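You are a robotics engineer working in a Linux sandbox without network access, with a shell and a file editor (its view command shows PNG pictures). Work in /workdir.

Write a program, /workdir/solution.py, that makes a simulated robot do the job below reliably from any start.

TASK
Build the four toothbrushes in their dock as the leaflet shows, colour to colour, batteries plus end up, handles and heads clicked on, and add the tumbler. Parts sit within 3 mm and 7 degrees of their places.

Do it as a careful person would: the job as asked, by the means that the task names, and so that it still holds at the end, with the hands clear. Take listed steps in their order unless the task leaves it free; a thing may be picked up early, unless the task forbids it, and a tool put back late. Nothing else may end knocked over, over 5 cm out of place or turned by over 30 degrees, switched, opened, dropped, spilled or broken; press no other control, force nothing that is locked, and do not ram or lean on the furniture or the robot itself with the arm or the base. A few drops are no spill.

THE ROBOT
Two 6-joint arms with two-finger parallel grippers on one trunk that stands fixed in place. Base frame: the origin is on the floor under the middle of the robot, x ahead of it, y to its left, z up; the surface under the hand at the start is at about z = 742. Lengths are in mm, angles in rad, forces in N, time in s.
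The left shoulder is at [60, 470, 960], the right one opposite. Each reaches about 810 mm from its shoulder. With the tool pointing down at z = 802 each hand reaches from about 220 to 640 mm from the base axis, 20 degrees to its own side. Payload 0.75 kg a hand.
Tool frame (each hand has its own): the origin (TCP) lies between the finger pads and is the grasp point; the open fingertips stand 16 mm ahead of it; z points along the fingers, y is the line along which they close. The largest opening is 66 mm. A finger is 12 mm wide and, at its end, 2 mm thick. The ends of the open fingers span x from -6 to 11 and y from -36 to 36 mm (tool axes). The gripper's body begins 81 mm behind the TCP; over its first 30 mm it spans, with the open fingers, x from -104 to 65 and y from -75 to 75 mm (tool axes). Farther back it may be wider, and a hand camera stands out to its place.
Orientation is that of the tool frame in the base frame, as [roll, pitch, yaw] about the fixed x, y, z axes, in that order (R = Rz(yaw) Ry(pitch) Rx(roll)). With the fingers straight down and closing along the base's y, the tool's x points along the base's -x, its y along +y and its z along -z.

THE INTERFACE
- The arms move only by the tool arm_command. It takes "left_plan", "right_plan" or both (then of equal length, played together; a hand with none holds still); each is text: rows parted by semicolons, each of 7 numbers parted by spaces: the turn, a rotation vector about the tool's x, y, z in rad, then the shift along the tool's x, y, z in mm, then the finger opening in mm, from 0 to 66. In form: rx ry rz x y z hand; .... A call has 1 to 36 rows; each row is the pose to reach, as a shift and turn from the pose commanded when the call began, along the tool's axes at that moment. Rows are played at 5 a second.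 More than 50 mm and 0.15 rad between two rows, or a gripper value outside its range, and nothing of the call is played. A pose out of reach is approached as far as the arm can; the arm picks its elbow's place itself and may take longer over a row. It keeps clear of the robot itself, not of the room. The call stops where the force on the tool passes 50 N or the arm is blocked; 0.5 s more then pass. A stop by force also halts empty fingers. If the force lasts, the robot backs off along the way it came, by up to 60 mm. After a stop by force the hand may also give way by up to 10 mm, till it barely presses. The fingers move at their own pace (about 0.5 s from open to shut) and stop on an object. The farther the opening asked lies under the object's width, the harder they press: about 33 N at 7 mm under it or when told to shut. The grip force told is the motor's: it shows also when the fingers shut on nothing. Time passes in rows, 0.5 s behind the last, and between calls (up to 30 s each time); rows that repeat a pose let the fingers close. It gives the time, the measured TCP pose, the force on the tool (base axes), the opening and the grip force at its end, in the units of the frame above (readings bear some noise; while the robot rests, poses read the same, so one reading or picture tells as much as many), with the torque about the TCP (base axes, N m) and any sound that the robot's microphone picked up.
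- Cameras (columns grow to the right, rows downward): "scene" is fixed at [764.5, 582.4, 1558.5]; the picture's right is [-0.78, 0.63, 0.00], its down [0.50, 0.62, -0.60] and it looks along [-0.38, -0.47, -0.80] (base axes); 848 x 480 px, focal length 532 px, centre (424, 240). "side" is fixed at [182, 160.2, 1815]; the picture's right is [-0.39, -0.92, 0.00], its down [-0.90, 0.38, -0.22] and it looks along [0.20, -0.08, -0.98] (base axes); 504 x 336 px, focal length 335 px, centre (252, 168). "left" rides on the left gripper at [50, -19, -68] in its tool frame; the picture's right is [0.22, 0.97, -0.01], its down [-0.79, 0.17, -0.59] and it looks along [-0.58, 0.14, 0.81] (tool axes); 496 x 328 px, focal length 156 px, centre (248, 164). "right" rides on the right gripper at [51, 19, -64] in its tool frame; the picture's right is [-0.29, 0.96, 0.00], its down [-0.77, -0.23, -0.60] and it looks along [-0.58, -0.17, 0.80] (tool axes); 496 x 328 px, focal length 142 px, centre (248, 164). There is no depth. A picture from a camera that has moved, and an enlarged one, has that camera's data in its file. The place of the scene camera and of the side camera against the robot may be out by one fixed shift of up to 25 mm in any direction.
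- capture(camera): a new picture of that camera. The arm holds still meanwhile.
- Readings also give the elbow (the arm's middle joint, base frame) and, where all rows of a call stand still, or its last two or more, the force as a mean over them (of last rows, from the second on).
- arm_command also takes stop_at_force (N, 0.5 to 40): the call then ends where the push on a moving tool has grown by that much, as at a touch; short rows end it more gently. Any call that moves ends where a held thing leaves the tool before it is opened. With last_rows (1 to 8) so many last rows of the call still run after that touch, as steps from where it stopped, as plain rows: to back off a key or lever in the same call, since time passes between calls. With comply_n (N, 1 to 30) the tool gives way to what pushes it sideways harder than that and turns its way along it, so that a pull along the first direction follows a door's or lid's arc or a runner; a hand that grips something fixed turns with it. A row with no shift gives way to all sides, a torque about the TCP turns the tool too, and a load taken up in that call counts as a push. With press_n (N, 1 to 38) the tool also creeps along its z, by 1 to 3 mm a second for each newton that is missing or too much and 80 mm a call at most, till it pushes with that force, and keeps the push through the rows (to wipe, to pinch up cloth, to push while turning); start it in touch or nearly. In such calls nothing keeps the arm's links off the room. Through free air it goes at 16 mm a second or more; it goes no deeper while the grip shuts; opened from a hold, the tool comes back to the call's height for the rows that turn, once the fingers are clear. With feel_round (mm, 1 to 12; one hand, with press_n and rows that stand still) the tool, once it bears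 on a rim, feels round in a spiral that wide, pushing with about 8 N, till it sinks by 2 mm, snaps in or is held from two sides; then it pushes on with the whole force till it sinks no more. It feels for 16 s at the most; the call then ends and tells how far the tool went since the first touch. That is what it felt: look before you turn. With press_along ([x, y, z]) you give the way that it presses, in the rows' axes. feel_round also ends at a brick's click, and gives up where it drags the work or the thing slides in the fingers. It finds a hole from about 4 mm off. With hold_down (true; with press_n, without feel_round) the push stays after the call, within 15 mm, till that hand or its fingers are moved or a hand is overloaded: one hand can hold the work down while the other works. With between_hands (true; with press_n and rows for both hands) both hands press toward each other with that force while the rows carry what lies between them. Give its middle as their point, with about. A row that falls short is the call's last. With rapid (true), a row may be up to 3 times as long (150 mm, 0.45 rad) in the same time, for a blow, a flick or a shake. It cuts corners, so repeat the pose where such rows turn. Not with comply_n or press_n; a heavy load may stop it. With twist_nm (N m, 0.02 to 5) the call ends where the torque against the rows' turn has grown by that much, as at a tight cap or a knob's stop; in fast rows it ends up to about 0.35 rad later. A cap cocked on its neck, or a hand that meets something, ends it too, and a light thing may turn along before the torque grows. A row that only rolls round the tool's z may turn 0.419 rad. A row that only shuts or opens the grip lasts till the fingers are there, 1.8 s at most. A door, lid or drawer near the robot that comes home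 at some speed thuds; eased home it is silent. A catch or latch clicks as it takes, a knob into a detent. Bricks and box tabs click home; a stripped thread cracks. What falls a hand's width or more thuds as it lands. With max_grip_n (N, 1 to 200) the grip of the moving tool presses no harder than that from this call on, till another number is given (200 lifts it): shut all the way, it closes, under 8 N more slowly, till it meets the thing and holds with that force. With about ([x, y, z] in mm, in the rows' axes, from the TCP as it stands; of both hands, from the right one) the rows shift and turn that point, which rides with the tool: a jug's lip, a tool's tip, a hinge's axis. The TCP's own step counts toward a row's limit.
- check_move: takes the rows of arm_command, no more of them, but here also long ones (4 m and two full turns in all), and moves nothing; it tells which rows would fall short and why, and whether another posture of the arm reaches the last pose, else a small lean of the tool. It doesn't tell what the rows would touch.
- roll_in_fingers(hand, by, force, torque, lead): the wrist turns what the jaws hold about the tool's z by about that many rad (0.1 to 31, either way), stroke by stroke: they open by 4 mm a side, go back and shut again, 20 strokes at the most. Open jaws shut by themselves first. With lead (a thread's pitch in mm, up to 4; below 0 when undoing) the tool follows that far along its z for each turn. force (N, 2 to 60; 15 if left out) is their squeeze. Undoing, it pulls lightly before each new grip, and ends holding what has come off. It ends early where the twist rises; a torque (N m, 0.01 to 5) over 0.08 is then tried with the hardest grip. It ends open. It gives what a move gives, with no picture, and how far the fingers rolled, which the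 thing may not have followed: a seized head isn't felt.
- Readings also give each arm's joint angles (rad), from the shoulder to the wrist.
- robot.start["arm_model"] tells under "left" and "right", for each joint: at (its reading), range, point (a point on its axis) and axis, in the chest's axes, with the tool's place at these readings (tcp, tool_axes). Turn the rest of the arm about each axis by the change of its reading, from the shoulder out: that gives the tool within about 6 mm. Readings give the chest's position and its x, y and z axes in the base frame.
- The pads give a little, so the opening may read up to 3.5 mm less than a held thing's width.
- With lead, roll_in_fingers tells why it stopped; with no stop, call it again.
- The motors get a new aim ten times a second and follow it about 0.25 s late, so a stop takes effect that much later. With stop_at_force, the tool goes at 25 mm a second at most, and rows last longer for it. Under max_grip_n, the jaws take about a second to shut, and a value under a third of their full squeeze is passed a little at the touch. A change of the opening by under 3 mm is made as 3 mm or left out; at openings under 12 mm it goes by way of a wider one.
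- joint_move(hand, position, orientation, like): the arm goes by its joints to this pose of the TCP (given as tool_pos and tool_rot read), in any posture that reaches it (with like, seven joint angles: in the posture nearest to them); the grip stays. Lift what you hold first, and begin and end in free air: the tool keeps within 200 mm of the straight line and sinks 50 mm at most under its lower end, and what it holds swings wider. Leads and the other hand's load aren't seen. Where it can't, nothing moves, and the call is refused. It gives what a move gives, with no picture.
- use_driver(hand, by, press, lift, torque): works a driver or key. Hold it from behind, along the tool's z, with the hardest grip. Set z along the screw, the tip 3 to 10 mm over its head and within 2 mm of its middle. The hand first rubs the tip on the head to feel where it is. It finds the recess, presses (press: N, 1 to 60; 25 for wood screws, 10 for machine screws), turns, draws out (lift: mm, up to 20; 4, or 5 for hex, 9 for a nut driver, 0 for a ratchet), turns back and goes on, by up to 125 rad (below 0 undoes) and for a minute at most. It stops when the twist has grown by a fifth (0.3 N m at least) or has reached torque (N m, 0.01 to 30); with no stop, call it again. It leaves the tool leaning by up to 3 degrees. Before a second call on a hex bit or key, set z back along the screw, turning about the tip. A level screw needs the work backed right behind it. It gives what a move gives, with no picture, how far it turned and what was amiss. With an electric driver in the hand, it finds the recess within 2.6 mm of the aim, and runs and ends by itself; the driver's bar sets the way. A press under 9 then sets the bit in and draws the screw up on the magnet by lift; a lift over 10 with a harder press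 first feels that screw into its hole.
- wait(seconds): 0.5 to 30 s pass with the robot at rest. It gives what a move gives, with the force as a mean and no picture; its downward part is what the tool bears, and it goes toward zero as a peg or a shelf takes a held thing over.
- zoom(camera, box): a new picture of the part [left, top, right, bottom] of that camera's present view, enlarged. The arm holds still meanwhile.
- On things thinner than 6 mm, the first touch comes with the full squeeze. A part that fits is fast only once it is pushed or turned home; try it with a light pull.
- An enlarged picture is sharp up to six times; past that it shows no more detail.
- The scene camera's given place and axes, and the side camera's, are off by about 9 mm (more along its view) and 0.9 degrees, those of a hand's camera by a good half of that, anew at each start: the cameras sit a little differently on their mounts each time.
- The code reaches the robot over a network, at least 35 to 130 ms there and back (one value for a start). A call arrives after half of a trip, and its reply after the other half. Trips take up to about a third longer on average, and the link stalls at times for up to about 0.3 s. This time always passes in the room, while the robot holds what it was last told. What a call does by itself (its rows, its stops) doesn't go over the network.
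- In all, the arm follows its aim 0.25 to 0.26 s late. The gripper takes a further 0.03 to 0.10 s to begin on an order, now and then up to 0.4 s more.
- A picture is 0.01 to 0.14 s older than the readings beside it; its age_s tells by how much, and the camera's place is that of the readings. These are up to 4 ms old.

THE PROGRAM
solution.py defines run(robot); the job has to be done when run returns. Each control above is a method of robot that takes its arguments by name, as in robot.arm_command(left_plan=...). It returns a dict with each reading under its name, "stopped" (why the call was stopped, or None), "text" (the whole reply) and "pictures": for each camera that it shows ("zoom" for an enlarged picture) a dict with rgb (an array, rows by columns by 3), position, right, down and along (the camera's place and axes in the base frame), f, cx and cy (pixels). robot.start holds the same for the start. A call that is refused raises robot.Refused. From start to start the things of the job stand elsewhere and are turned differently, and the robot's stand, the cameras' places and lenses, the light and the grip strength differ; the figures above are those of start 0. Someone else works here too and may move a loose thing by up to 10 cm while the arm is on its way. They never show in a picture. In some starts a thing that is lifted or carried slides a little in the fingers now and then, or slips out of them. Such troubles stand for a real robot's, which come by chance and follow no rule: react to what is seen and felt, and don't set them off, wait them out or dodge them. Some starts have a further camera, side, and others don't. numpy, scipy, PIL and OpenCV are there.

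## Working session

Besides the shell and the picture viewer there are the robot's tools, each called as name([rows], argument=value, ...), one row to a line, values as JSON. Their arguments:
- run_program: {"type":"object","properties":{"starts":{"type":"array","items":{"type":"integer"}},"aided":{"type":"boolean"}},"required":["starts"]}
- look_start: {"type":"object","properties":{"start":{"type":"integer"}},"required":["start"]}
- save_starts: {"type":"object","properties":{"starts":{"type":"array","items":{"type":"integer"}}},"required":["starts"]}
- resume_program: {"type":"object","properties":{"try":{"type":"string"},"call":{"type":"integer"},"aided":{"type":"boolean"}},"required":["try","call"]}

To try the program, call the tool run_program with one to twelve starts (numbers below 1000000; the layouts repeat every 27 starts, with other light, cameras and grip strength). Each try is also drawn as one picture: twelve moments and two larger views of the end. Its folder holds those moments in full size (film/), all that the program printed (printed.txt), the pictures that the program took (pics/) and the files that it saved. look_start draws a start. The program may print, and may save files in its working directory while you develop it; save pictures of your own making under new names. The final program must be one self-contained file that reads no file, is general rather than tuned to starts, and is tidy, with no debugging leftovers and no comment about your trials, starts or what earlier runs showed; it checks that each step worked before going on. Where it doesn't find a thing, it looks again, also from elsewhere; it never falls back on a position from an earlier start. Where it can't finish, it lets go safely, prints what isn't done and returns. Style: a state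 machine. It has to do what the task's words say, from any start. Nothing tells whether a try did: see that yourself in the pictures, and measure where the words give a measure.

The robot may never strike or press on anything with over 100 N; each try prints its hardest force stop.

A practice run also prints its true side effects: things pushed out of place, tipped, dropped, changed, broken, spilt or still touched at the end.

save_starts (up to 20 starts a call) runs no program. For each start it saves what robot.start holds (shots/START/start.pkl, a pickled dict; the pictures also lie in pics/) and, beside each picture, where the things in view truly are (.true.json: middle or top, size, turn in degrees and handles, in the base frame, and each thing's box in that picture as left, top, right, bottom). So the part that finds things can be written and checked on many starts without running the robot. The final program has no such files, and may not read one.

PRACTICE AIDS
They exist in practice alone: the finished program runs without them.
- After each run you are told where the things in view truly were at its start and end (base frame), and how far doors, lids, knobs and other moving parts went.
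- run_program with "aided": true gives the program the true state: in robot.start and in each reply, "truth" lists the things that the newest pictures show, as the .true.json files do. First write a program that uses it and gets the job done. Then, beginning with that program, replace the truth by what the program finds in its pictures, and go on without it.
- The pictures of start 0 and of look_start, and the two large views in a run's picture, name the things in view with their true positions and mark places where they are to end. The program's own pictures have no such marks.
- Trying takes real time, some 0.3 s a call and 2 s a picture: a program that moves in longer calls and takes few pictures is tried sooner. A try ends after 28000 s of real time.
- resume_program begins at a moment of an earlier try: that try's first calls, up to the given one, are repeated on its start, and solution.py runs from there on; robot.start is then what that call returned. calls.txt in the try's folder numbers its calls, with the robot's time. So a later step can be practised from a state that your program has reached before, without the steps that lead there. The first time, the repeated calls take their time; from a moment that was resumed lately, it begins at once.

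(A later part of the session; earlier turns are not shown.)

```bash
cd /workdir && cat src/c_parts.py src/d_arm.py
```

```text
from b_vision import *  # DEV


# ----------------------------------------------------------------------------
# The shapes of the set, for a dock 300 mm long; its true size is measured
# ----------------------------------------------------------------------------

PROFILES = {
    "socket": [(18.3, 16, 1, OWN, 0), (18.55, 34.6, 0, OWN, 1), (17.8, 35.3, 0, OWN, 1),
               (15.4, 35.3, 0, OWN, 1), (14.2, 33.3, 1, OWN, -1), (14.5, 16, 1, OWN, 0)],
    "ring": [(28.0, 16, 0, WHITE, 0), (28.05, 26, 1, WHITE, 1), (23.6, 26, 1, WHITE, 0),
             (23.7, 16, 0, WHITE, 0)],
    "barrel": [(0, 0, 0, OWN, 0), (13.5, 0, 0, OWN, 0), (13.45, 37, 0, OWN, 0),
               (10.55, 37, 0, OWN, 0), (10.65, 44.4, 0, OWN, 0), (9.8, 45.4, 0, OWN, 0),
               (8.7, 45.4, 0, OWN, 0), (7.9, 44.3, 1, OWN, -1), (7.9, 8, 0, OWN, -1),
               (0, 8, 0, OWN, 0)],
    "battery": [(0, 0, 0, GREY, 0), (7.15, 0, 1, BLACK, 0), (7.25, 36.5, 1, YELLOW, 0),
                (7.25, 50, 1, GREY, 0), (0, 51, 0, GREY, 0)],
    "handle": [(0, 36, 0, WHITE, -1), (11.7, 36, 0, WHITE, -1), (11.7, 0, 0, WHITE, 0),
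               (13.6, 0, 0, WHITE, 0), (13.57, 35.4, 1, OWN, 0), (12.5, 62.2, 1, WHITE, 0),
               (11.3, 73.7, 0, WHITE, 0), (7.6, 81.1, 0, WHITE, 0), (3.05, 81.1, 0, GREY, 0),
               (3.05, 96.3, 0, GREY, 0), (1.15, 98.5, 0, GREY, 0), (0, 98.5, 0, GREY, 0)],
    "head": [(0, 0, 0, OWN, 0), (6.95, 0, 0, OWN, 0), (7.05, 19.6, 1, WHITE, 0),
             (4.2, 36.4, 0, WHITE, 0), (3.3, 62, 0, WHITE, 0), (0, 62, 0, WHITE, 0)],
    "brush": [(0, -4.5, 0, WHITE, 0), (4.3, -4.3, 0, WHITE, 0), (7, -2, 0, WHITE, 0),
              (7, 3, 0, WHITE, 0), (6.1, 3.2, 0, WHITE, 0), (6.15, 10.9, 0, WHITE, 0),
              (3.9, 10.9, 1, OWN, 0), (0, 10.9, 0, OWN, 0)],
    "tumbler": [(0, 0, 0, TEAL, 0), (21.3, 0, 0, TEAL, 0), (27.65, 77.8, 1, TEAL, 1),
                (25.55, 77.8, 1, TEAL, -1), (19.5, 3, 0, TEAL, -1), (0, 3, 0, TEAL, 0)],
}
PLATE = (299.3, 86.6, 16.0)
BEVEL = 1.5
SEATS = (-114.0, -60.0, -6.0, 48.0, 111.2)  # along the dock: four sockets, then the ring
BRUSH_HEIGHT = 67.0
# Sections of a finger in the tool's frame: z, x from and to, y from and to beyond the opening.
FINGER = [(16.0, -1.15, 8.7, 0.0, 1.62), (-15.0, -12.25, 14.9, 3.08, 15.25),
          (-45.0, -24.0, 26.0, 3.0, 23.0), (-62.0, -24.0, 27.0, 3.0, 23.0)]


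def part_model(kind, colour, scale):
    """A part stands on z = 0; the bristles of a head point along -y."""
    model = [(Lathe(PROFILES[kind], scale), np.eye(4), colour)]
    if kind == "head":
        model.append((Lathe(PROFILES["brush"], scale),
                      pose(axis_rot(0, np.pi / 2), [0, 0, BRUSH_HEIGHT * scale]), colour))
    return model


def dock_model(colours, scale):
    """The dock stands on z = 0; its x points to the ring and its -y to the front."""
    model = [(Lathe(PROFILES["socket" if i < 4 else "ring"], scale),
              pose(p=[x * scale, 0, 0]), colours[i] if i < 4 else WHITE)
             for i, x in enumerate(SEATS)]
    corners = [(x * (PLATE[0] / 2 - inset), y * (PLATE[1] / 2 - inset), z)
               for x in (-1, 1) for y in (-1, 1)
               for inset, z in ((0, 0), (0, PLATE[2] - BEVEL), (BEVEL, PLATE[2]))]
    return model + [(Convex(np.array(corners) * scale, GREY, 10.0), np.eye(4), GREY)]


def finger_corners(opening, sign, sections=FINGER):
    return np.array([(x, sign * (opening / 2 + y), z) for z, back, front, inner, outer in sections
                     for x in (back, front) for y in (inner, outer)])


def fingertips_model(opening):
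    return [(Convex(finger_corners(opening, sign, FINGER[:2]), BLACK, -5.0), np.eye(4), BLACK)
            for sign in (-1, 1)]


# Per kind: the height of its most telling patch of colour, how it lies (height of that point
# and tilt in degrees) and spheres along its axis (height, radius) that stand for its bulk.
MARK = {"barrel": 24.0, "battery": 20.0, "handle": 49.0, "head": 10.0, "tumbler": 42.0}
LYING = {"barrel": (13.4, 90), "battery": (7.2, 90), "handle": (12.6, 92.5), "head": (7.0, 90),
         "tumbler": (24.6, 85.3)}
BULK = {"barrel": [(12, 14), (26, 15), (36, 13.5)],
        "battery": [(8, 8), (20, 8), (32, 8), (45, 9)],
        "handle": [(10, 15), (24, 14.5), (40, 14), (56, 13.5), (70, 12.5), (87, 5), (95, 4.5)],
        "head": [(6, 8.5), (17, 8), (29, 6.5), (40, 5), (49, 5), (58, 5), (66, 11.5)],
        "tumbler": [(20, 25), (40, 26.5), (62, 31)]}
RACK_TOP = 12.5


class Part:
    """One part of the set and what is known of it."""

    def __init__(self, kind, colour, scale):
        self.kind, self.colour, self.scale = kind, colour, scale
        self.model = part_model(kind, colour, scale)
        self.mark = np.array([0, 0, MARK[kind] * scale])
        self.bulk = np.array([(0, 0, z, r) for z, r in BULK[kind]]) * scale
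        self.T = None  # its pose, while that is known and it is not in a hand
        self.seat = None  # its place in the dock, once it is there
        self.certainty = 0.0

    def __str__(self):
        return f"{COLOUR_NAMES[self.colour]} {self.kind}" if self.colour <= BLUE else self.kind

    def spheres(self, T):
        return np.c_[apply(T, self.bulk[:, :3]), self.bulk[:, 3]]

    def resting(self, lying, heading, floor, roll=0.0):
        """Its pose on a floor of that height, with the mark above the origin."""
        if not lying:
            return pose(axis_rot(2, heading), [0, 0, floor])
        height, tilt = LYING[self.kind]
        R = axis_rot(2, heading) @ axis_rot(1, math.radians(tilt)) @ axis_rot(2, roll)
        return pose(R, UP * (floor + height * self.scale) - R @ self.mark)


class Dock:
    def __init__(self, colours, scale, T):
        self.colours, self.scale, self.T = colours, scale, T
        self.model = dock_model(colours, scale)

    def corners(self):
        return apply(self.T, box_corners((-150, -44, 0), (150, 44, 25)) * self.scale)


def box_corners(low, high):
    return np.array([(x, y, z) for x in (low[0], high[0]) for y in (low[1], high[1])
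                     for z in (low[2], high[2])], float)


def box_distance(points, low, high):
    """Signed distance of points from a box."""
    out = np.maximum(np.asarray(low) - points, points - np.asarray(high))
    return np.sqrt((np.maximum(out, 0) ** 2).sum(-1)) + np.minimum(out.max(-1), 0)
from c_parts import *  # DEV


# ----------------------------------------------------------------------------
# One arm: its true geometry, its soft joints and its camera
# ----------------------------------------------------------------------------

# A joint comes to rest off its aim by its sag (rad per N m of gravity), and short of that by
# its friction (rad, and rad per N m). What this leaves out is learnt from move to move.
SAG = np.array([0.0, 2.3, 2.5, 10.0, 8.0, 8.0]) * 1e-3
FRICTION = np.array([2.8, 3.5, 4.5, 4.0, 3.8, 3.5]) * 1e-3
LOAD_FRICTION = np.array([0.0, 1.4, 1.3, 4.0, 2.0, 15.0]) * 1e-3
STIFFNESS = np.array([43.0, 265.0, 227.0, 40.0, 40.0, 20.0])  # N m per rad


class Setback(Exception):
    """A step did not go as planned."""


class Arm:
    def __init__(self, robot, side):
        self.robot, self.side = robot, side
        self.kin = Kinematics(robot.start["arm_model"][side], robot.start["chest position"])
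        self.set_errors(np.zeros(18))
        self.clicks = 0
        self.read(robot.start)
        self.aim, self.in_step = self.q.copy(), False
        self.opening = 66.0
        self.learnt = np.zeros((2, 6))
        self.held, self.grip = None, None  # the part in the fingers and its pose in the tool
        self.lens = robot.start["pictures"][side]
        self.balance = white_balance(self.lens)
        self.mount = self.find_mount(inverse(read_pose(robot.start, side)) @ camera_pose(self.lens))

    def find_mount(self, told):
        """Where the camera really sits, from how it sees the fingertips."""
        fits = [Fit([View(self.lens, told)], fingertips_model(self.gap), pose(p=told[:3, 2] * d),
                    spread((4, 4, 8), 0.35, told[:3, :3], told[:3, 3]), search=8) for d in (-8, 0, 8)]
        return inverse(max(fits, key=lambda fit: fit.share).T) @ told

    def set_errors(self, errors):
        self.offsets, self.base, self.tip = errors[:6], twist(errors[6:12]), twist(errors[12:])

    def tool_at(self, q):
        """The true pose of the tool at these joint readings."""
        return self.base @ self.kin.forward(q + self.offsets) @ self.tip

    def joints_for(self, T):
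        return self.kin.solve(inverse(self.base) @ T @ inverse(self.tip)) - self.offsets

    @property
    def tool(self):
        return self.tool_at(self.q)

    def read(self, reply):
        """Take in a reply; the joint readings are sharpened by the reading of the tool's pose."""
        q, T = np.array(reply[self.side + "_joint angles"])[JOINTS], read_pose(reply, self.side)
        F, noise = self.kin.forward(q), np.array([0.15, 0.15, 0.15, 1e-3, 1e-3, 1e-3])
        J = self.kin.jacobian(q) / noise[:, None]
        miss = np.r_[T[:3, 3] - F[:3, 3], log_rot(T[:3, :3] @ F[:3, :3].T)] / noise
        self.q = q + np.linalg.solve(J.T @ J + np.eye(6) / 8e-4 ** 2, J.T @ miss)
        self.gap = float(reply[self.side + "_finger_gap"])
        self.force = np.array(reply[self.side + "_ft_force"])
        self.clicks += len(re.findall("click", reply.get("text") or ""))

    def gravity(self, q):
        """The torque of the arm's own weight on each joint, in N m."""
        T, axes, points = self.kin.frames(q)
        links = ((0.8, 0.33 * points[1] + 0.67 * points[2], 2),
                 (0.85, 0.37 * points[2] + 0.63 * points[3], 3), (0.75, apply(T, [-20, 0, -110]), 6))
        return sum((np.cross(centre - points, -9.81e-3 * mass * UP) * axes).sum(1) * (np.arange(6) < n)
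                   for mass, centre, n in links)

    def lag(self, q, way):
        """Reading less aim, for joints that have come there in the given directions."""
        load = self.gravity(q)
        return (SAG * load - way * (FRICTION + LOAD_FRICTION * np.abs(load))
                + self.learnt[(way > 0) * 1, range(6)])

    def play(self, aims, **options):
        """Send joint aims as rows; steps too long for one row are divided."""
        rows = [self.aim]
        for aim in aims:
            distance, angle = gap_between(self.kin.forward(rows[-1]), self.kin.forward(aim))
            rows += list(np.linspace(rows[-1], aim, int(max(distance / 47, angle / 0.142)) + 2)[1:])
        for first in range(1, len(rows), 36):
            chunk = np.array(rows[first:first + 36])
            steps = twist_between(self.kin.forward(self.aim), self.kin.forward(chunk))
            plan = "; ".join("%.6f %.6f %.6f %.3f %.3f %.3f %.1f" % (*s[3:], *s[:3], self.opening)
                             for s in steps)
            reply = self.robot.arm_command(**{self.side + "_plan": plan}, **options)
            self.read(reply)
            self.aim = chunk[-1]
            if reply["stopped"]:
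                self.aim, self.in_step = self.q - SAG * self.gravity(self.q), False
                raise Setback(f"the {self.side} arm was stopped: {reply['stopped']}")

    def get_in_step(self):
        """Rows count from the commanded pose; this makes that pose known."""
        if not self.in_step:
            T = self.kin.forward(self.aim)
            self.read(self.robot.joint_move(
                hand=self.side, position=T[:3, 3].tolist(), like=np.insert(self.aim, 2, 0).tolist(),
                orientation=Rotation.from_matrix(T[:3, :3]).as_euler("xyz").tolist()))
            self.in_step = True

    def follow(self, path, free=True):
        """Bring the joints along a path. In free air, learn how far they lag."""
        start, last, aim, aims = self.q, self.q, self.aim, []
        way = np.zeros(6)
        if np.abs(path[-1] - start).max() > 0.3:
            self.learnt *= 0.7
        for q in path:
            moving = np.abs(q - last) > 7e-4
            way, last = np.where(moving, np.sign(q - last), way), np.where(moving, q, last)
            aim = np.where(way != 0, q - self.lag(q, way), aim)
            aims.append(aim)
        self.play(aims + [aim])
        if free:
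            miss = np.clip(self.q - path[-1], -0.008, 0.008)
            rows = (way > 0) * 1, range(6)
            self.learnt[rows] = np.clip(self.learnt[rows] + 0.25 * miss * (way != 0), -0.015, 0.015)

    def glide(self, T, pace=8.0, free=True):
        """Move the tool along a straight line, slowing down toward its end."""
        start = self.tool
        distance, angle = gap_between(start, T)
        count = int(max(distance / pace, angle / 0.05)) + (2 if distance > 3 else 1)
        shares = np.sin(np.pi / 2 * np.arange(1, count + 1) / count)
        path = self.joints_for(np.array([between(start, T, share) for share in shares]))
        if self.kin.slack(path).min() < 0 or np.abs(np.diff(np.vstack([self.q, path]), axis=0)).max() > 0.6:
            raise Setback(f"the {self.side} arm cannot reach there")
        self.follow(path, free)

    def set_fingers(self, opening, force=200):
        self.opening = float(np.clip(opening, 0, 66))
        self.play([self.aim] * 2, max_grip_n=force)

    def look(self, points=None, margin=10.0):
        """A view from the hand, enlarged to the given points and so many mm around them."""
        tool = self.tool
        whole = View(self.lens, tool @ self.mount)
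        size = np.array(whole.free.shape[::-1])
        share = 1.0
        if points is not None:
            pixels = whole.project(points)
            pad = (margin * whole.f / np.maximum(whole.depth(points), 20.0))[:, None]
            low, high = np.clip((pixels - pad).min(0), 0, size), np.clip((pixels + pad).max(0), 0, size)
            share = max(((high - low) / size).max(), 1 / 6)
        if share > 0.92:
            picture = self.robot.capture(camera=self.side)["pictures"][self.side]
        else:
            corner = np.clip((low + high - share * size) / 2, 0, size * (1 - share))
            box = np.r_[corner, corner + share * size].round().astype(int).tolist()
            picture = self.robot.zoom(camera=self.side, box=box)["pictures"]["zoom"]
        view = View(picture, whole.T, self.balance)
        for sign in (-1, 1):
            for first in (0, 1):
                view.hide(apply(tool, finger_corners(self.gap, sign, FINGER[first:2 + 2 * first])),
                          1.5 + view.f / 120)
        return view
```

```bash
cd /workdir && cat src/e_room.py src/f_find.py
```

```text
from d_arm import *  # DEV


# ----------------------------------------------------------------------------
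# What stands where, and how a hand gets about without touching it
# ----------------------------------------------------------------------------

# The hand behind the fingers, as boxes in the tool's frame: rail, wrist, camera and motor.
HAND = [((-20, -76, -108), (20, 76, -80)), ((-40, -42, -200), (40, 42, -100)),
        ((40, -33, -100), (68, 33, -62)), ((-112, -24, -137), (-20, 24, -90))]
HAND_CORNERS = np.vstack([box_corners(*box) for box in HAND])
PARKED = np.array([0.0, -0.3, 1.7, 0.0, 1.7, 0.0])
CLUTTER = 36.0  # the hand's body stays this far above the table, for holders and racks
FAR = 3000.0


def hand_distance(points, opening):
    """Distance of points, given in the tool's frame, from the hand."""
    sections = np.array(FINGER[::-1])
    back, front, inner, outer = (np.interp(points[..., 2], sections[:, 0], sections[:, k])
                                 for k in range(1, 5))
    folded = np.stack([points[..., 0], np.abs(points[..., 1]) - opening / 2, points[..., 2]], -1)
    distance = box_distance(folded, np.stack([back, inner, np.full_like(back, -81)], -1),
                            np.stack([front, outer, np.full_like(back, FINGER[0][0])], -1))
    for box in HAND:
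        distance = np.minimum(distance, box_distance(points, *box))
    return distance


def awkwardness(arm, q):
    """A cost for postures near the joints' limits, at full stretch or with a straight wrist."""
    stretch = q[..., 2] + arm.offsets[2] - arm.kin.crank
    slack = arm.kin.slack(q)
    cost = (3 * np.maximum(0.35 - slack, 0) + 3 * np.maximum(0.65 - q[..., 4], 0)
            + 3 * np.maximum(0.6 - stretch, 0) + 0.1 * q[..., 3] ** 2 + 0.02 * q[..., 5] ** 2)
    fine = (slack > 0.06) & (stretch > 0.22) & (q[..., 4] > 0.25) & (q[..., 4] < 2.0)
    return np.where(fine, cost, np.inf)


def paced(arm, corners, step=42.0, turn=0.125):
    """Joint angles row by row through the given postures, with a gentle start and end."""
    dense = np.vstack([np.linspace(a, b, 20) for a, b in zip(corners, corners[1:])])
    T = arm.kin.forward(dense)
    moves = twist_between(T[:-1], T[1:])
    rows = np.max([np.linalg.norm(moves[:, :3], axis=1) / step,
                   np.linalg.norm(moves[:, 3:], axis=1) / turn,
                   np.abs(np.diff(dense, axis=0)).max(1) / (1.6 * turn)], 0)
    along = np.r_[0, np.cumsum(rows + 1e-9)]
    marks = [0.0]
    while marks[-1] < along[-1]:
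        marks.append(marks[-1] + min(1.0, 0.3 + 0.8 * marks[-1], 0.04 + 0.5 * (along[-1] - marks[-1])))
    return np.array([np.interp(marks[1:], along, joint) for joint in dense.T]).T


class Room:
    """The table and the things on it."""

    def __init__(self, arms):
        self.arms = arms
        self.table = 742.0
        self.dock = None
        self.parts = []
        self.leaflet = None  # its pose (x along it, z up its face) and its low and high corner
        self.surveyed = False
        self.bumps = []  # spheres where the fingers met something unseen
        self.taken = []  # places on the table that turned out not to be bare
        self.random = np.random.default_rng(0)

    def others(self, but=None):
        """The solids of everything known, but for one thing."""
        things = [self.dock] + [part for part in self.parts if part.T is not None]
        return [solid for thing in things if thing is not but for solid in placed(thing.model, thing.T)]

    def boxes(self, arm):
        level = pose(p=UP * self.table)
        boxes = [(level, (-FAR, -FAR, -FAR), (FAR, FAR, 0 if self.surveyed else 100)),
                 (level, (-FAR, -FAR, -FAR), (150, FAR, 105)),
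                 (level, (830, -FAR, -FAR), (FAR, FAR, FAR)),
                 (level, (-FAR, 720, -FAR), (FAR, FAR, FAR)),
                 (level, (-FAR, -FAR, -FAR), (FAR, -690, FAR))]
        for other in self.arms:
            boxes.append((pose(p=other.kin.shoulder), (-FAR, -80, -FAR), (70, 80, 40)))
            if other is not arm:
                boxes.append((other.tool_at(PARKED), (-115, -80, -240), (70, 80, 20)))
        if self.leaflet:
            boxes.append(self.leaflet)
        elif not self.surveyed:
            boxes.append((pose(axis_rot(1, 0.38), [520, 0, self.table]), (0, -FAR, 0), (FAR, FAR, 320)))
        if self.dock:
            half = np.array(PLATE) * (0.5, 0.5, 1) * self.dock.scale
            boxes.append((self.dock.T, -half, half))
        return boxes

    def spheres(self, but):
        spheres = [np.reshape(self.bumps, (-1, 4))]
        spheres += [part.spheres(part.T) for part in self.parts if part.T is not None and part not in but]
        if self.dock and self.dock not in but:
            sockets = np.array([(x, 0, 20) for x in SEATS[:4]]) * self.dock.scale
            spheres.append(np.c_[apply(self.dock.T, sockets), np.full(4, 22 * self.dock.scale)])
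        if self.leaflet:
            T, low, high = self.leaflet
            rim = [(x, 0, z) for x in (low[0], high[0]) for z in np.linspace(0, high[2], 12)]
            rim += [(x, 0, high[2]) for x in np.linspace(low[0], high[0], 16)]
            spheres.append(np.c_[apply(T, rim), np.full(len(rim), 4.0)])
        return np.vstack(spheres)

    def clearance(self, arm, q, opening, but=(), loaded=False):
        """For each posture the least distance between the arm and anything else."""
        tool, _, joints = arm.kin.frames(q + arm.offsets)
        tool = arm.base @ tool @ arm.tip
        forearm = apply(arm.base, joints[:, 3:4] + np.array([[0.0], [0.2], [0.4]]) * (
            joints[:, 2:3] - joints[:, 3:4]))
        load = arm.held.spheres(arm.grip) if loaded and arm.held else np.zeros((0, 4))
        balls = np.concatenate([forearm, apply(tool, load[:, :3])], 1)
        radii = np.r_[[40.0] * 3, load[:, 3]]
        corners = apply(tool, np.vstack([HAND_CORNERS] + [finger_corners(opening, s) for s in (-1, 1)]))
        least = corners[:, :len(HAND_CORNERS), 2].min(1) - self.table - CLUTTER
        points, sizes = np.concatenate([balls, corners], 1), np.r_[radii, np.zeros(corners.shape[1])]
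        for T, low, high in self.boxes(arm):
            least = np.minimum(least, (box_distance(apply(inverse(T), points), low, high) - sizes).min(1))
        spheres = self.spheres(but)
        spheres = spheres[box_distance(spheres[:, :3], points.min((0, 1)), points.max((0, 1))) < 80]
        if len(spheres):
            to_hand = hand_distance(apply(inverse(tool), spheres[:, :3]), opening)
            to_balls = np.linalg.norm(balls[:, :, None] - spheres[:, :3], axis=-1) - radii[:, None]
            least = np.minimum(least, (np.minimum(to_hand, to_balls.min(1)) - spheres[:, 3]).min(1))
        return least

    def travel(self, arm, goal):
        """Take an arm to a posture, over whatever is in the way."""
        arm.get_in_step()
        best, best_margin = None, -np.inf
        for attempt in range(120):
            corners = np.array([arm.q, goal])
            if attempt:
                vias = corners + min(attempt / 25, 1.0) * self.random.uniform(
                    (-0.1, -0.8, -0.3, -0.2, -0.3, -0.2), (0.1, 0.0, 0.6, 0.2, 0.5, 0.2), (2, 6))
                vias = np.clip(vias, arm.kin.low + 0.06, arm.kin.high - 0.06)
                vias[:, 2] = np.maximum(vias[:, 2], corners[:, 2].min())
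                vias[:, 4] = np.clip(vias[:, 4], 0.3, 1.95)
                corners = np.array([arm.q, *vias, goal])
            path = np.vstack([arm.q, paced(arm, corners, 20.0)])
            free = self.clearance(arm, path, arm.gap, loaded=True)
            way = np.r_[0, np.cumsum(np.abs(np.diff(path, axis=0)) @ (500, 500, 350, 150, 200, 80))]
            needed = np.minimum(np.minimum(free[0] + 0.06 * way, free[-1] + 0.06 * (way[-1] - way)), 28)
            margin = (free - needed).min()
            if margin > best_margin:
                best, best_margin = corners, margin
                touches = free.min() < min(free[0] - 1, free[-1] - 1, 8)
            if best_margin > -3 and not touches:
                break
        if touches:
            raise Setback(f"the {arm.side} arm finds no free way")
        arm.follow(paced(arm, best))

    def park(self, arm):
        if np.abs(arm.q - PARKED).max() > 0.1:
            self.travel(arm, PARKED)

    def engage(self, arm):
        """Only one arm works at a time."""
        for other in self.arms:
            if other is not arm:
                self.park(other)

    def viewpoints(self, arm, target, distance, elevation, bearing=(-np.pi, np.pi), but=()):
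        """Postures that show a point past the fingertips, each with a cost.

        Distance, elevation (degrees) and bearing of the line of sight are given as ranges.
        """
        distance, elevation, bearing, roll = (
            self.random.uniform(*span, 900)
            for span in (distance, np.radians(elevation), bearing, (-np.pi, np.pi)))
        R = axis_rot(2, bearing) @ axis_rot(1, np.pi / 2 + elevation) @ axis_rot(2, roll)
        sight = R[:, :, 2]
        cameras = pose(R @ axis_rot(0, -0.5), target - distance[:, None] * sight)
        q = arm.joints_for(cameras @ inverse(arm.mount))
        cost = awkwardness(arm, q)
        spheres = self.spheres(but)
        if len(spheres):
            offset = target - spheres[:, :3]
            before = np.maximum(sight @ offset.T, 0)
            aside = np.sqrt(np.maximum((offset ** 2).sum(1) - before ** 2, 0)) - spheres[:, 3]
            cost += np.clip((20 - aside) / 8, 0, 3).max(1, where=before > 5, initial=0)
        usable = np.flatnonzero(np.isfinite(cost))[:250]
        if len(usable):
            usable = usable[self.clearance(arm, q[usable], arm.gap, loaded=True) > 22]
        return q[usable], cost[usable]

    def view_from(self, arm, target, *ranges, **options):
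        """Go to the nearest good viewpoint; tells whether there was one."""
        self.engage(arm)
        q, cost = self.viewpoints(arm, np.asarray(target, float), *ranges, **options)
        if len(q):
            self.travel(arm, q[np.argmin(cost + 0.4 * np.linalg.norm(q - arm.q, axis=1))])
        return len(q) > 0

    def nearest_arm(self, point):
        return min(self.arms, key=lambda arm: np.linalg.norm(arm.kin.shoulder - point))
from e_room import *  # DEV


# ----------------------------------------------------------------------------
# Finding things: the dock, the arms' errors, the leaflet and the loose parts
# ----------------------------------------------------------------------------

def patches(view, distance, materials):
    """Patches of colour in a view as (strength, material, pixel), the strongest first."""
    size = max(4.0 * view.f / distance, 1.0)
    tints = np.array([cv2.GaussianBlur(affinity(view.rgb, m), (0, 0), size / 2) for m in range(YELLOW + 1)])
    found = []
    for material in materials:
        if material == BLACK:
            amount = -0.5 * colour_features(view.rgb)[2] - 0.5 * tints[:YELLOW].max(0)
        else:
            amount = np.maximum(tints[material], 0) * (tints[material] >= tints[:YELLOW].max(0))
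        amount = np.where(view.free > 0, amount, np.median(amount[view.free > 0]))
        width = size * (3 if material == TEAL else 1)
        amount = cv2.GaussianBlur(amount, (0, 0), width) - cv2.blur(amount, (int(12 * width) | 1,) * 2)
        peaks = (amount == ndimage.maximum_filter(amount, int(6 * width) | 1)) & (amount > 0.13)
        found += [(float(amount[v, u]), material, np.array([u, v], float))
                  for v, u in np.argwhere(peaks & (view.free > 0))]
    return sorted(found, key=lambda patch: -patch[0])


def spot_dock(view, table):
    """The dock, from four patches of different colours in an even row; None if there is none."""
    found = patches(view, (view.eye[2] - table) * 1.1, range(4))
    if len(found) < 4:
        return None
    colours = np.array([material for _, material, _ in found])
    points = view.at_height([pixel for _, _, pixel in found], table + 28)
    rows = []
    for i, j in np.argwhere(colours[:, None] < colours):
        length = np.linalg.norm(points[j] - points[i])
        if 120 < length < 205 and max(points[i, 0], points[j, 0]) < 720:
            inner = [c for c in range(4) if c not in colours[[i, j]]]
            for order in (inner, inner[::-1]):
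                miss = max(np.linalg.norm(points[colours == c] - points[i] - (points[j] - points[i]) * k / 3,
                                          axis=1).min(initial=FAR) for k, c in zip((1, 2), order))
                rows.append((miss, i, j, (colours[i], *order, colours[j])))
    best, best_share = None, 0.62
    for miss, i, j, order in sorted(row for row in rows if row[0] < 30)[:6]:
        for first, last, way in ((i, j, 1), (j, i, -1)):
            along = unit(points[last] - points[first])
            middle = (points[first] + points[last]) / 2 + 32 * along - 28 * UP
            dock = Dock(order[::way], 0.97, pose(axis_rot(2, math.atan2(along[1], along[0])), middle))
            for _ in range(2):
                fit = Fit([view], dock.model, dock.T, spread(0.1 * view.depth(middle), 5), search=20)
                dock.T = fit.T
            if fit.share > best_share and fit.count > 60:
                ratio = (view.eye[2] - table) / (view.eye[2] - fit.T[2, 3])
                best, best_share = Dock(dock.colours, dock.scale * ratio, pose(
                    axis_rot(2, heading_of(fit.T)), view.eye + ratio * (fit.T[:3, 3] - view.eye))), fit.share
    return best


def heading_of(T):
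    return math.atan2(T[1, 0], T[0, 0])


class Calibration:
    """Works out both arms' errors, the dock's pose and its size from views of the dock."""

    ARM_SPREAD = np.array([0.03] * 3 + [0.06] * 3 + [8, 8, 8, 0.008, 0.008, 0.001] + [1] * 3 + [0.007] * 3)
    SPREAD = np.r_[ARM_SPREAD, ARM_SPREAD, 60, 60, 30, 0.3, 0.2]

    def __init__(self, room):
        self.room, self.first = room, room.dock
        self.sightings = {arm: [] for arm in room.arms}
        self.x = np.zeros(len(self.SPREAD))

    def sight(self, arm):
        """Look at the dock from where the hand is; tells whether it was seen well."""
        dock, rough = self.room.dock, len(self.sightings[arm]) < 3
        view = arm.look(dock.corners(), 45 if rough else 15)
        eye = apply(inverse(dock.T), view.eye)
        fit = Fit([view], dock.model, dock.T, spread(20, 5, about=eye), search=50 if rough else 20)
        for _ in range(2):
            fit = Fit([view], dock.model, fit.T, spread(20, 5, about=eye))
        if fit.share < 0.66 or fit.count < 120:
            return False
        noise = 4 * np.linalg.inv(fit.information) + np.linalg.inv(spread(0.4, 0.1, about=eye))
        self.sightings[arm].append((arm.q, inverse(view.T) @ fit.T, dock.scale,
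                                    np.linalg.cholesky(np.linalg.inv(noise)).T))
        self.x = least_squares(self.misses, self.x, loss="soft_l1", f_scale=2.0, max_nfev=8).x
        self.room.dock = Dock(dock.colours, *self.assume(self.x))
        self.room.table = self.room.dock.T[2, 3]
        return True

    def assume(self, x):
        values = x * self.SPREAD
        for arm, errors in zip(self.room.arms, values[:36].reshape(2, 18)):
            arm.set_errors(errors)
        return (self.first.scale * math.exp(values[40]),
                shifted(self.first.T, values[36:39]) @ pose(axis_rot(2, values[39])))

    def misses(self, x):
        scale, T = self.assume(x)
        misses = [x]
        for arm, sightings in self.sightings.items():
            if sightings:
                q, seen, assumed, weight = (np.array(column) for column in zip(*sightings))
                seen[:, :3, 3] *= scale / assumed[:, None]
                miss = twist_between(seen, inverse(arm.tool_at(q) @ arm.mount) @ T)
                misses.append((weight @ miss[..., None]).ravel())
        return np.concatenate(misses)

    def measure(self, arm, wanted=9):
        """View the dock from postures that differ as much as they can."""
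        room = self.room
        room.engage(arm)
        tried = [arm.q]
        while len(self.sightings[arm]) < wanted and len(tried) <= 2 * wanted:
            q, cost = room.viewpoints(arm, room.dock.T[:3, 3], (190, 330), (42, 90), but=[room.dock])
            if not len(q):
                break
            apart = np.linalg.norm((q[:, None] - tried) * (2, 3, 2, 1, 1.5, 0.5), axis=2).min(1)
            tried.append(q[np.argmax(apart - 0.5 * cost - 0.3 * np.linalg.norm(q - arm.q, axis=1))])
            room.travel(arm, tried[-1])
            self.sight(arm)
        return len(self.sightings[arm]) >= wanted - 3


def stereo_points(first, second):
    """Points in space, from corners that can be followed from one view into another."""
    a, b = (np.clip(view.rgb.mean(2) * 110 / view.rgb.mean(), 0, 255).astype(np.uint8)
            for view in (first, second))
    corners = cv2.goodFeaturesToTrack(a, 700, 0.02, 5, mask=cv2.erode(first.free, np.ones((13, 13))))
    if corners is None:
        return np.zeros((0, 3))
    corners = corners[:, 0]
    u = first.rays(corners)
    guess = second.project(first.eye + 420 * u).astype(np.float32)
    moved, followed, error = cv2.calcOpticalFlowPyrLK(a, b, corners, guess, winSize=(13, 13), maxLevel=2,
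                                                      flags=cv2.OPTFLOW_USE_INITIAL_FLOW)
    v, baseline = second.rays(moved), second.eye - first.eye
    normal = np.cross(u, v)
    distance = (np.cross(baseline, v) * normal).sum(1) / np.maximum((normal ** 2).sum(1), 1e-12)
    good = (followed[:, 0] > 0) & (error[:, 0] < 12) & second.shows(moved) & (distance > 100)
    return (first.eye + distance[:, None] * u)[good & (np.abs(unit(normal) @ baseline) < 2.5)]


def fit_leaflet(points, table, random):
    """The leaflet as a box behind the leaning plane that most of the points lie in."""
    points = points[(points[:, 2] > table + 15) & (points[:, 2] < table + 330) & (points[:, 0] < 1100)]
    if len(points) < 40:
        return None
    trios = points[random.integers(len(points), size=(600, 3))]
    normals = unit(np.cross(trios[:, 1] - trios[:, 0], trios[:, 2] - trios[:, 0]))
    within = np.abs(normals @ points.T - (normals * trios[:, 0]).sum(1)[:, None]) < 7
    within &= ((np.abs(normals[:, 2]) > 0.2) & (np.abs(normals[:, 2]) < 0.85))[:, None]
    face = points[within[within.sum(1).argmax()]]
    face = face[(np.linalg.norm(face[:, None] - face, axis=2) < 45).sum(1) > 5]
    if len(face) < 40:
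        return None
    middle = face.mean(0)
    behind = np.linalg.svd(face - middle, full_matrices=False)[2][2]
    behind *= -np.sign(behind[2])
    along = unit(np.cross(behind, UP))
    upward = np.cross(along, behind)
    T = pose(np.c_[along, behind, upward], middle - upward * (middle[2] - table) / upward[2])
    local = apply(inverse(T), face)
    return T, (local[:, 0].min() - 22, -4, -100), (local[:, 0].max() + 22, 200, local[:, 2].max() + 25)


def find_leaflet(room):
    points = [np.zeros((0, 3))]
    for arm in sorted(room.arms, key=lambda arm: -np.abs(arm.q - PARKED).max()):
        target = np.array([720, 0.3 * arm.kin.shoulder[1] + 50, room.table + 110])
        if room.view_from(arm, target, (380, 450), (25, 40), (-0.4, 0.4)):
            region = target + box_corners((0, -330, -130), (0, 330, 190))
            first = arm.look(region)
            arm.glide(shifted(arm.tool, (0, 0.1 * arm.kin.shoulder[1], 0)), 12.0)
            points.append(stereo_points(first, arm.look(region)))
    room.leaflet = fit_leaflet(np.vstack(points), room.table, room.random)


def likeness(fit, model, others):
    """The least share of any of a fitted model's materials that looks as it should."""
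    view = fit.edges[0].view
    outline = view.project(apply(fit.T, fit.edges[0].points))
    pixels = np.stack(np.meshgrid(*np.linspace(outline.min(0), outline.max(0), 26).T), -1).reshape(-1, 2)
    pixels = pixels[view.shows(pixels)]
    if not len(pixels):
        return 0.0
    _, material, shade, index = cast(view.eye, view.rays(pixels), placed(model, fit.T) + others)
    rgb = view.colours(pixels[None])[0]
    a, b, light = colour_features(rgb)
    light -= np.median(colour_features(view.rgb[::4, ::4][view.free[::4, ::4] > 0])[2])
    tints = np.array([affinity(rgb, m) for m in range(YELLOW + 1)])
    right = {m: (tints[m] > 0.14) & (tints[m] > 0.75 * tints.max(0)) for m in range(YELLOW + 1)}
    right[WHITE] = (np.hypot(a, b) < 0.25) & (light > -0.6)
    right[BLACK] = (np.hypot(a, b) < 0.35) & (light < -0.4)
    own = (index >= 0) & (index < len(model)) & ((shade >= 0) | (material == TEAL))
    shares = [right[m][own & (material == m)].mean() for m in right if (own & (material == m)).sum() >= 8]
    return float(min(shares, default=0.0))


def resting_prior(part, T, shift, turn):
    """A loose part may be anywhere near, but it keeps its height and its tilt."""
    tilt = 0.7 if T[2, 2] > 0.9 else 20 if part.kind == "head" else 1.5
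    return spread((shift, shift, 1.5), (tilt, tilt, turn), T[:3, :3].T, part.mark)


def recognise(room, view, pixel, part, attitudes):
    """How surely a patch in a view is this part (0 to 1), and the fit that tells its pose."""
    guesses = []
    for lying, floor in attitudes:
        headings = 36 if lying else 12 if part.kind == "head" else 1
        for heading in np.linspace(0, 2 * np.pi, headings, False):
            for roll in (0, 1.57, 3.14, 4.71) if lying and part.kind == "head" else (0,):
                T = part.resting(lying, heading, room.table + floor * part.scale, roll)
                guesses.append(shifted(T, view.at_height(pixel, apply(T, part.mark)[2]) * (1, 1, 0)))

    def promise(T):
        edges = Edges(view, part.model, T, spacing=7.0)
        reach = 5 * view.f / max(view.depth(T[:3, 3]), 50)
        return edges.best_shift(T, reach)[1] if len(edges.points) > 10 else 0.0

    others = room.others(part)
    best = 0.0, None
    for T in sorted(guesses, key=promise)[-3:]:
        fit = Fit([view], part.model, T, resting_prior(part, T, 12, 20), others, 8 + part.bulk[0, 3] / 2)
        if fit.count > 25:
            certainty = fit.share * min(1.0, likeness(fit, part.model, others) / 0.55)
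            best = max(best, (certainty, fit), key=lambda result: result[0])
    return best


def explained(room, view, pixel):
    """Whether a known thing shows at a pixel, or no place on the table does."""
    ray = view.rays(pixel[None])
    spot = view.at_height(pixel, room.table + 20)
    if not (150 < spot[0] < 800 and abs(spot[1]) < 680):
        return True
    if room.leaflet and box_distance(apply(inverse(room.leaflet[0]), np.linspace(view.eye, spot, 20)),
                                     *room.leaflet[1:]).min() < -12:
        return True
    return np.isfinite(cast(view.eye, ray, room.others())[0][0])


USUAL = {"barrel": (False, 0), "battery": (False, 0), "handle": (True, 0), "head": (False, RACK_TOP),
         "tumbler": (False, 0)}


def scan(room, arm, centre, radius, fallen=False):
    """Look for the missing parts around a point of the table, from where the hand is."""
    region = centre + box_corners((-radius, -radius, 0), (radius, radius, 30)) * 0.8
    wide = arm.look(region)
    missing = {part.colour for part in room.parts if part.T is None and part is not arm.held}
    for _, material, pixel in patches(wide, np.linalg.norm(centre - wide.eye), sorted(missing)):
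        spot = wide.at_height(pixel, room.table + 20)
        wanted = {part.kind: part for part in room.parts
                  if part.colour == material and part.T is None and part is not arm.held}
        if not wanted or np.linalg.norm(spot - centre) > radius or explained(room, wide, pixel):
            continue
        view = arm.look(spot[None], 70)
        results = [(*recognise(room, view, view.project(spot), part, [attitude]), part)
                   for part in wanted.values()
                   for attitude in {USUAL[part.kind], *([(False, 0), (True, 0)] if fallen else [])}]
        certainty, fit, part = max(results, key=lambda result: result[0])
        trace("scan", material, spot.round(), [(p.kind, round(c, 2), f and round(f.share, 2)) for c, f, p in results])  # DEV
        if certainty > 0.62:
            part.T, part.certainty = fit.T, certainty


def survey(room, fallen=False):
    """Go over the table, piece by piece, until no part is missing."""
    for arm in sorted(room.arms, key=lambda arm: -np.abs(arm.q - PARKED).max()):
        for x, y in ((340, 130), (570, 130), (570, 420), (320, 420)):
            centre = np.array([x, math.copysign(y, arm.kin.shoulder[1]), room.table])
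            if all(part.T is not None for part in room.parts):
                return
            if room.view_from(arm, centre, (290, 350), (52, 66)):
                scan(room, arm, centre, 260, fallen)
```

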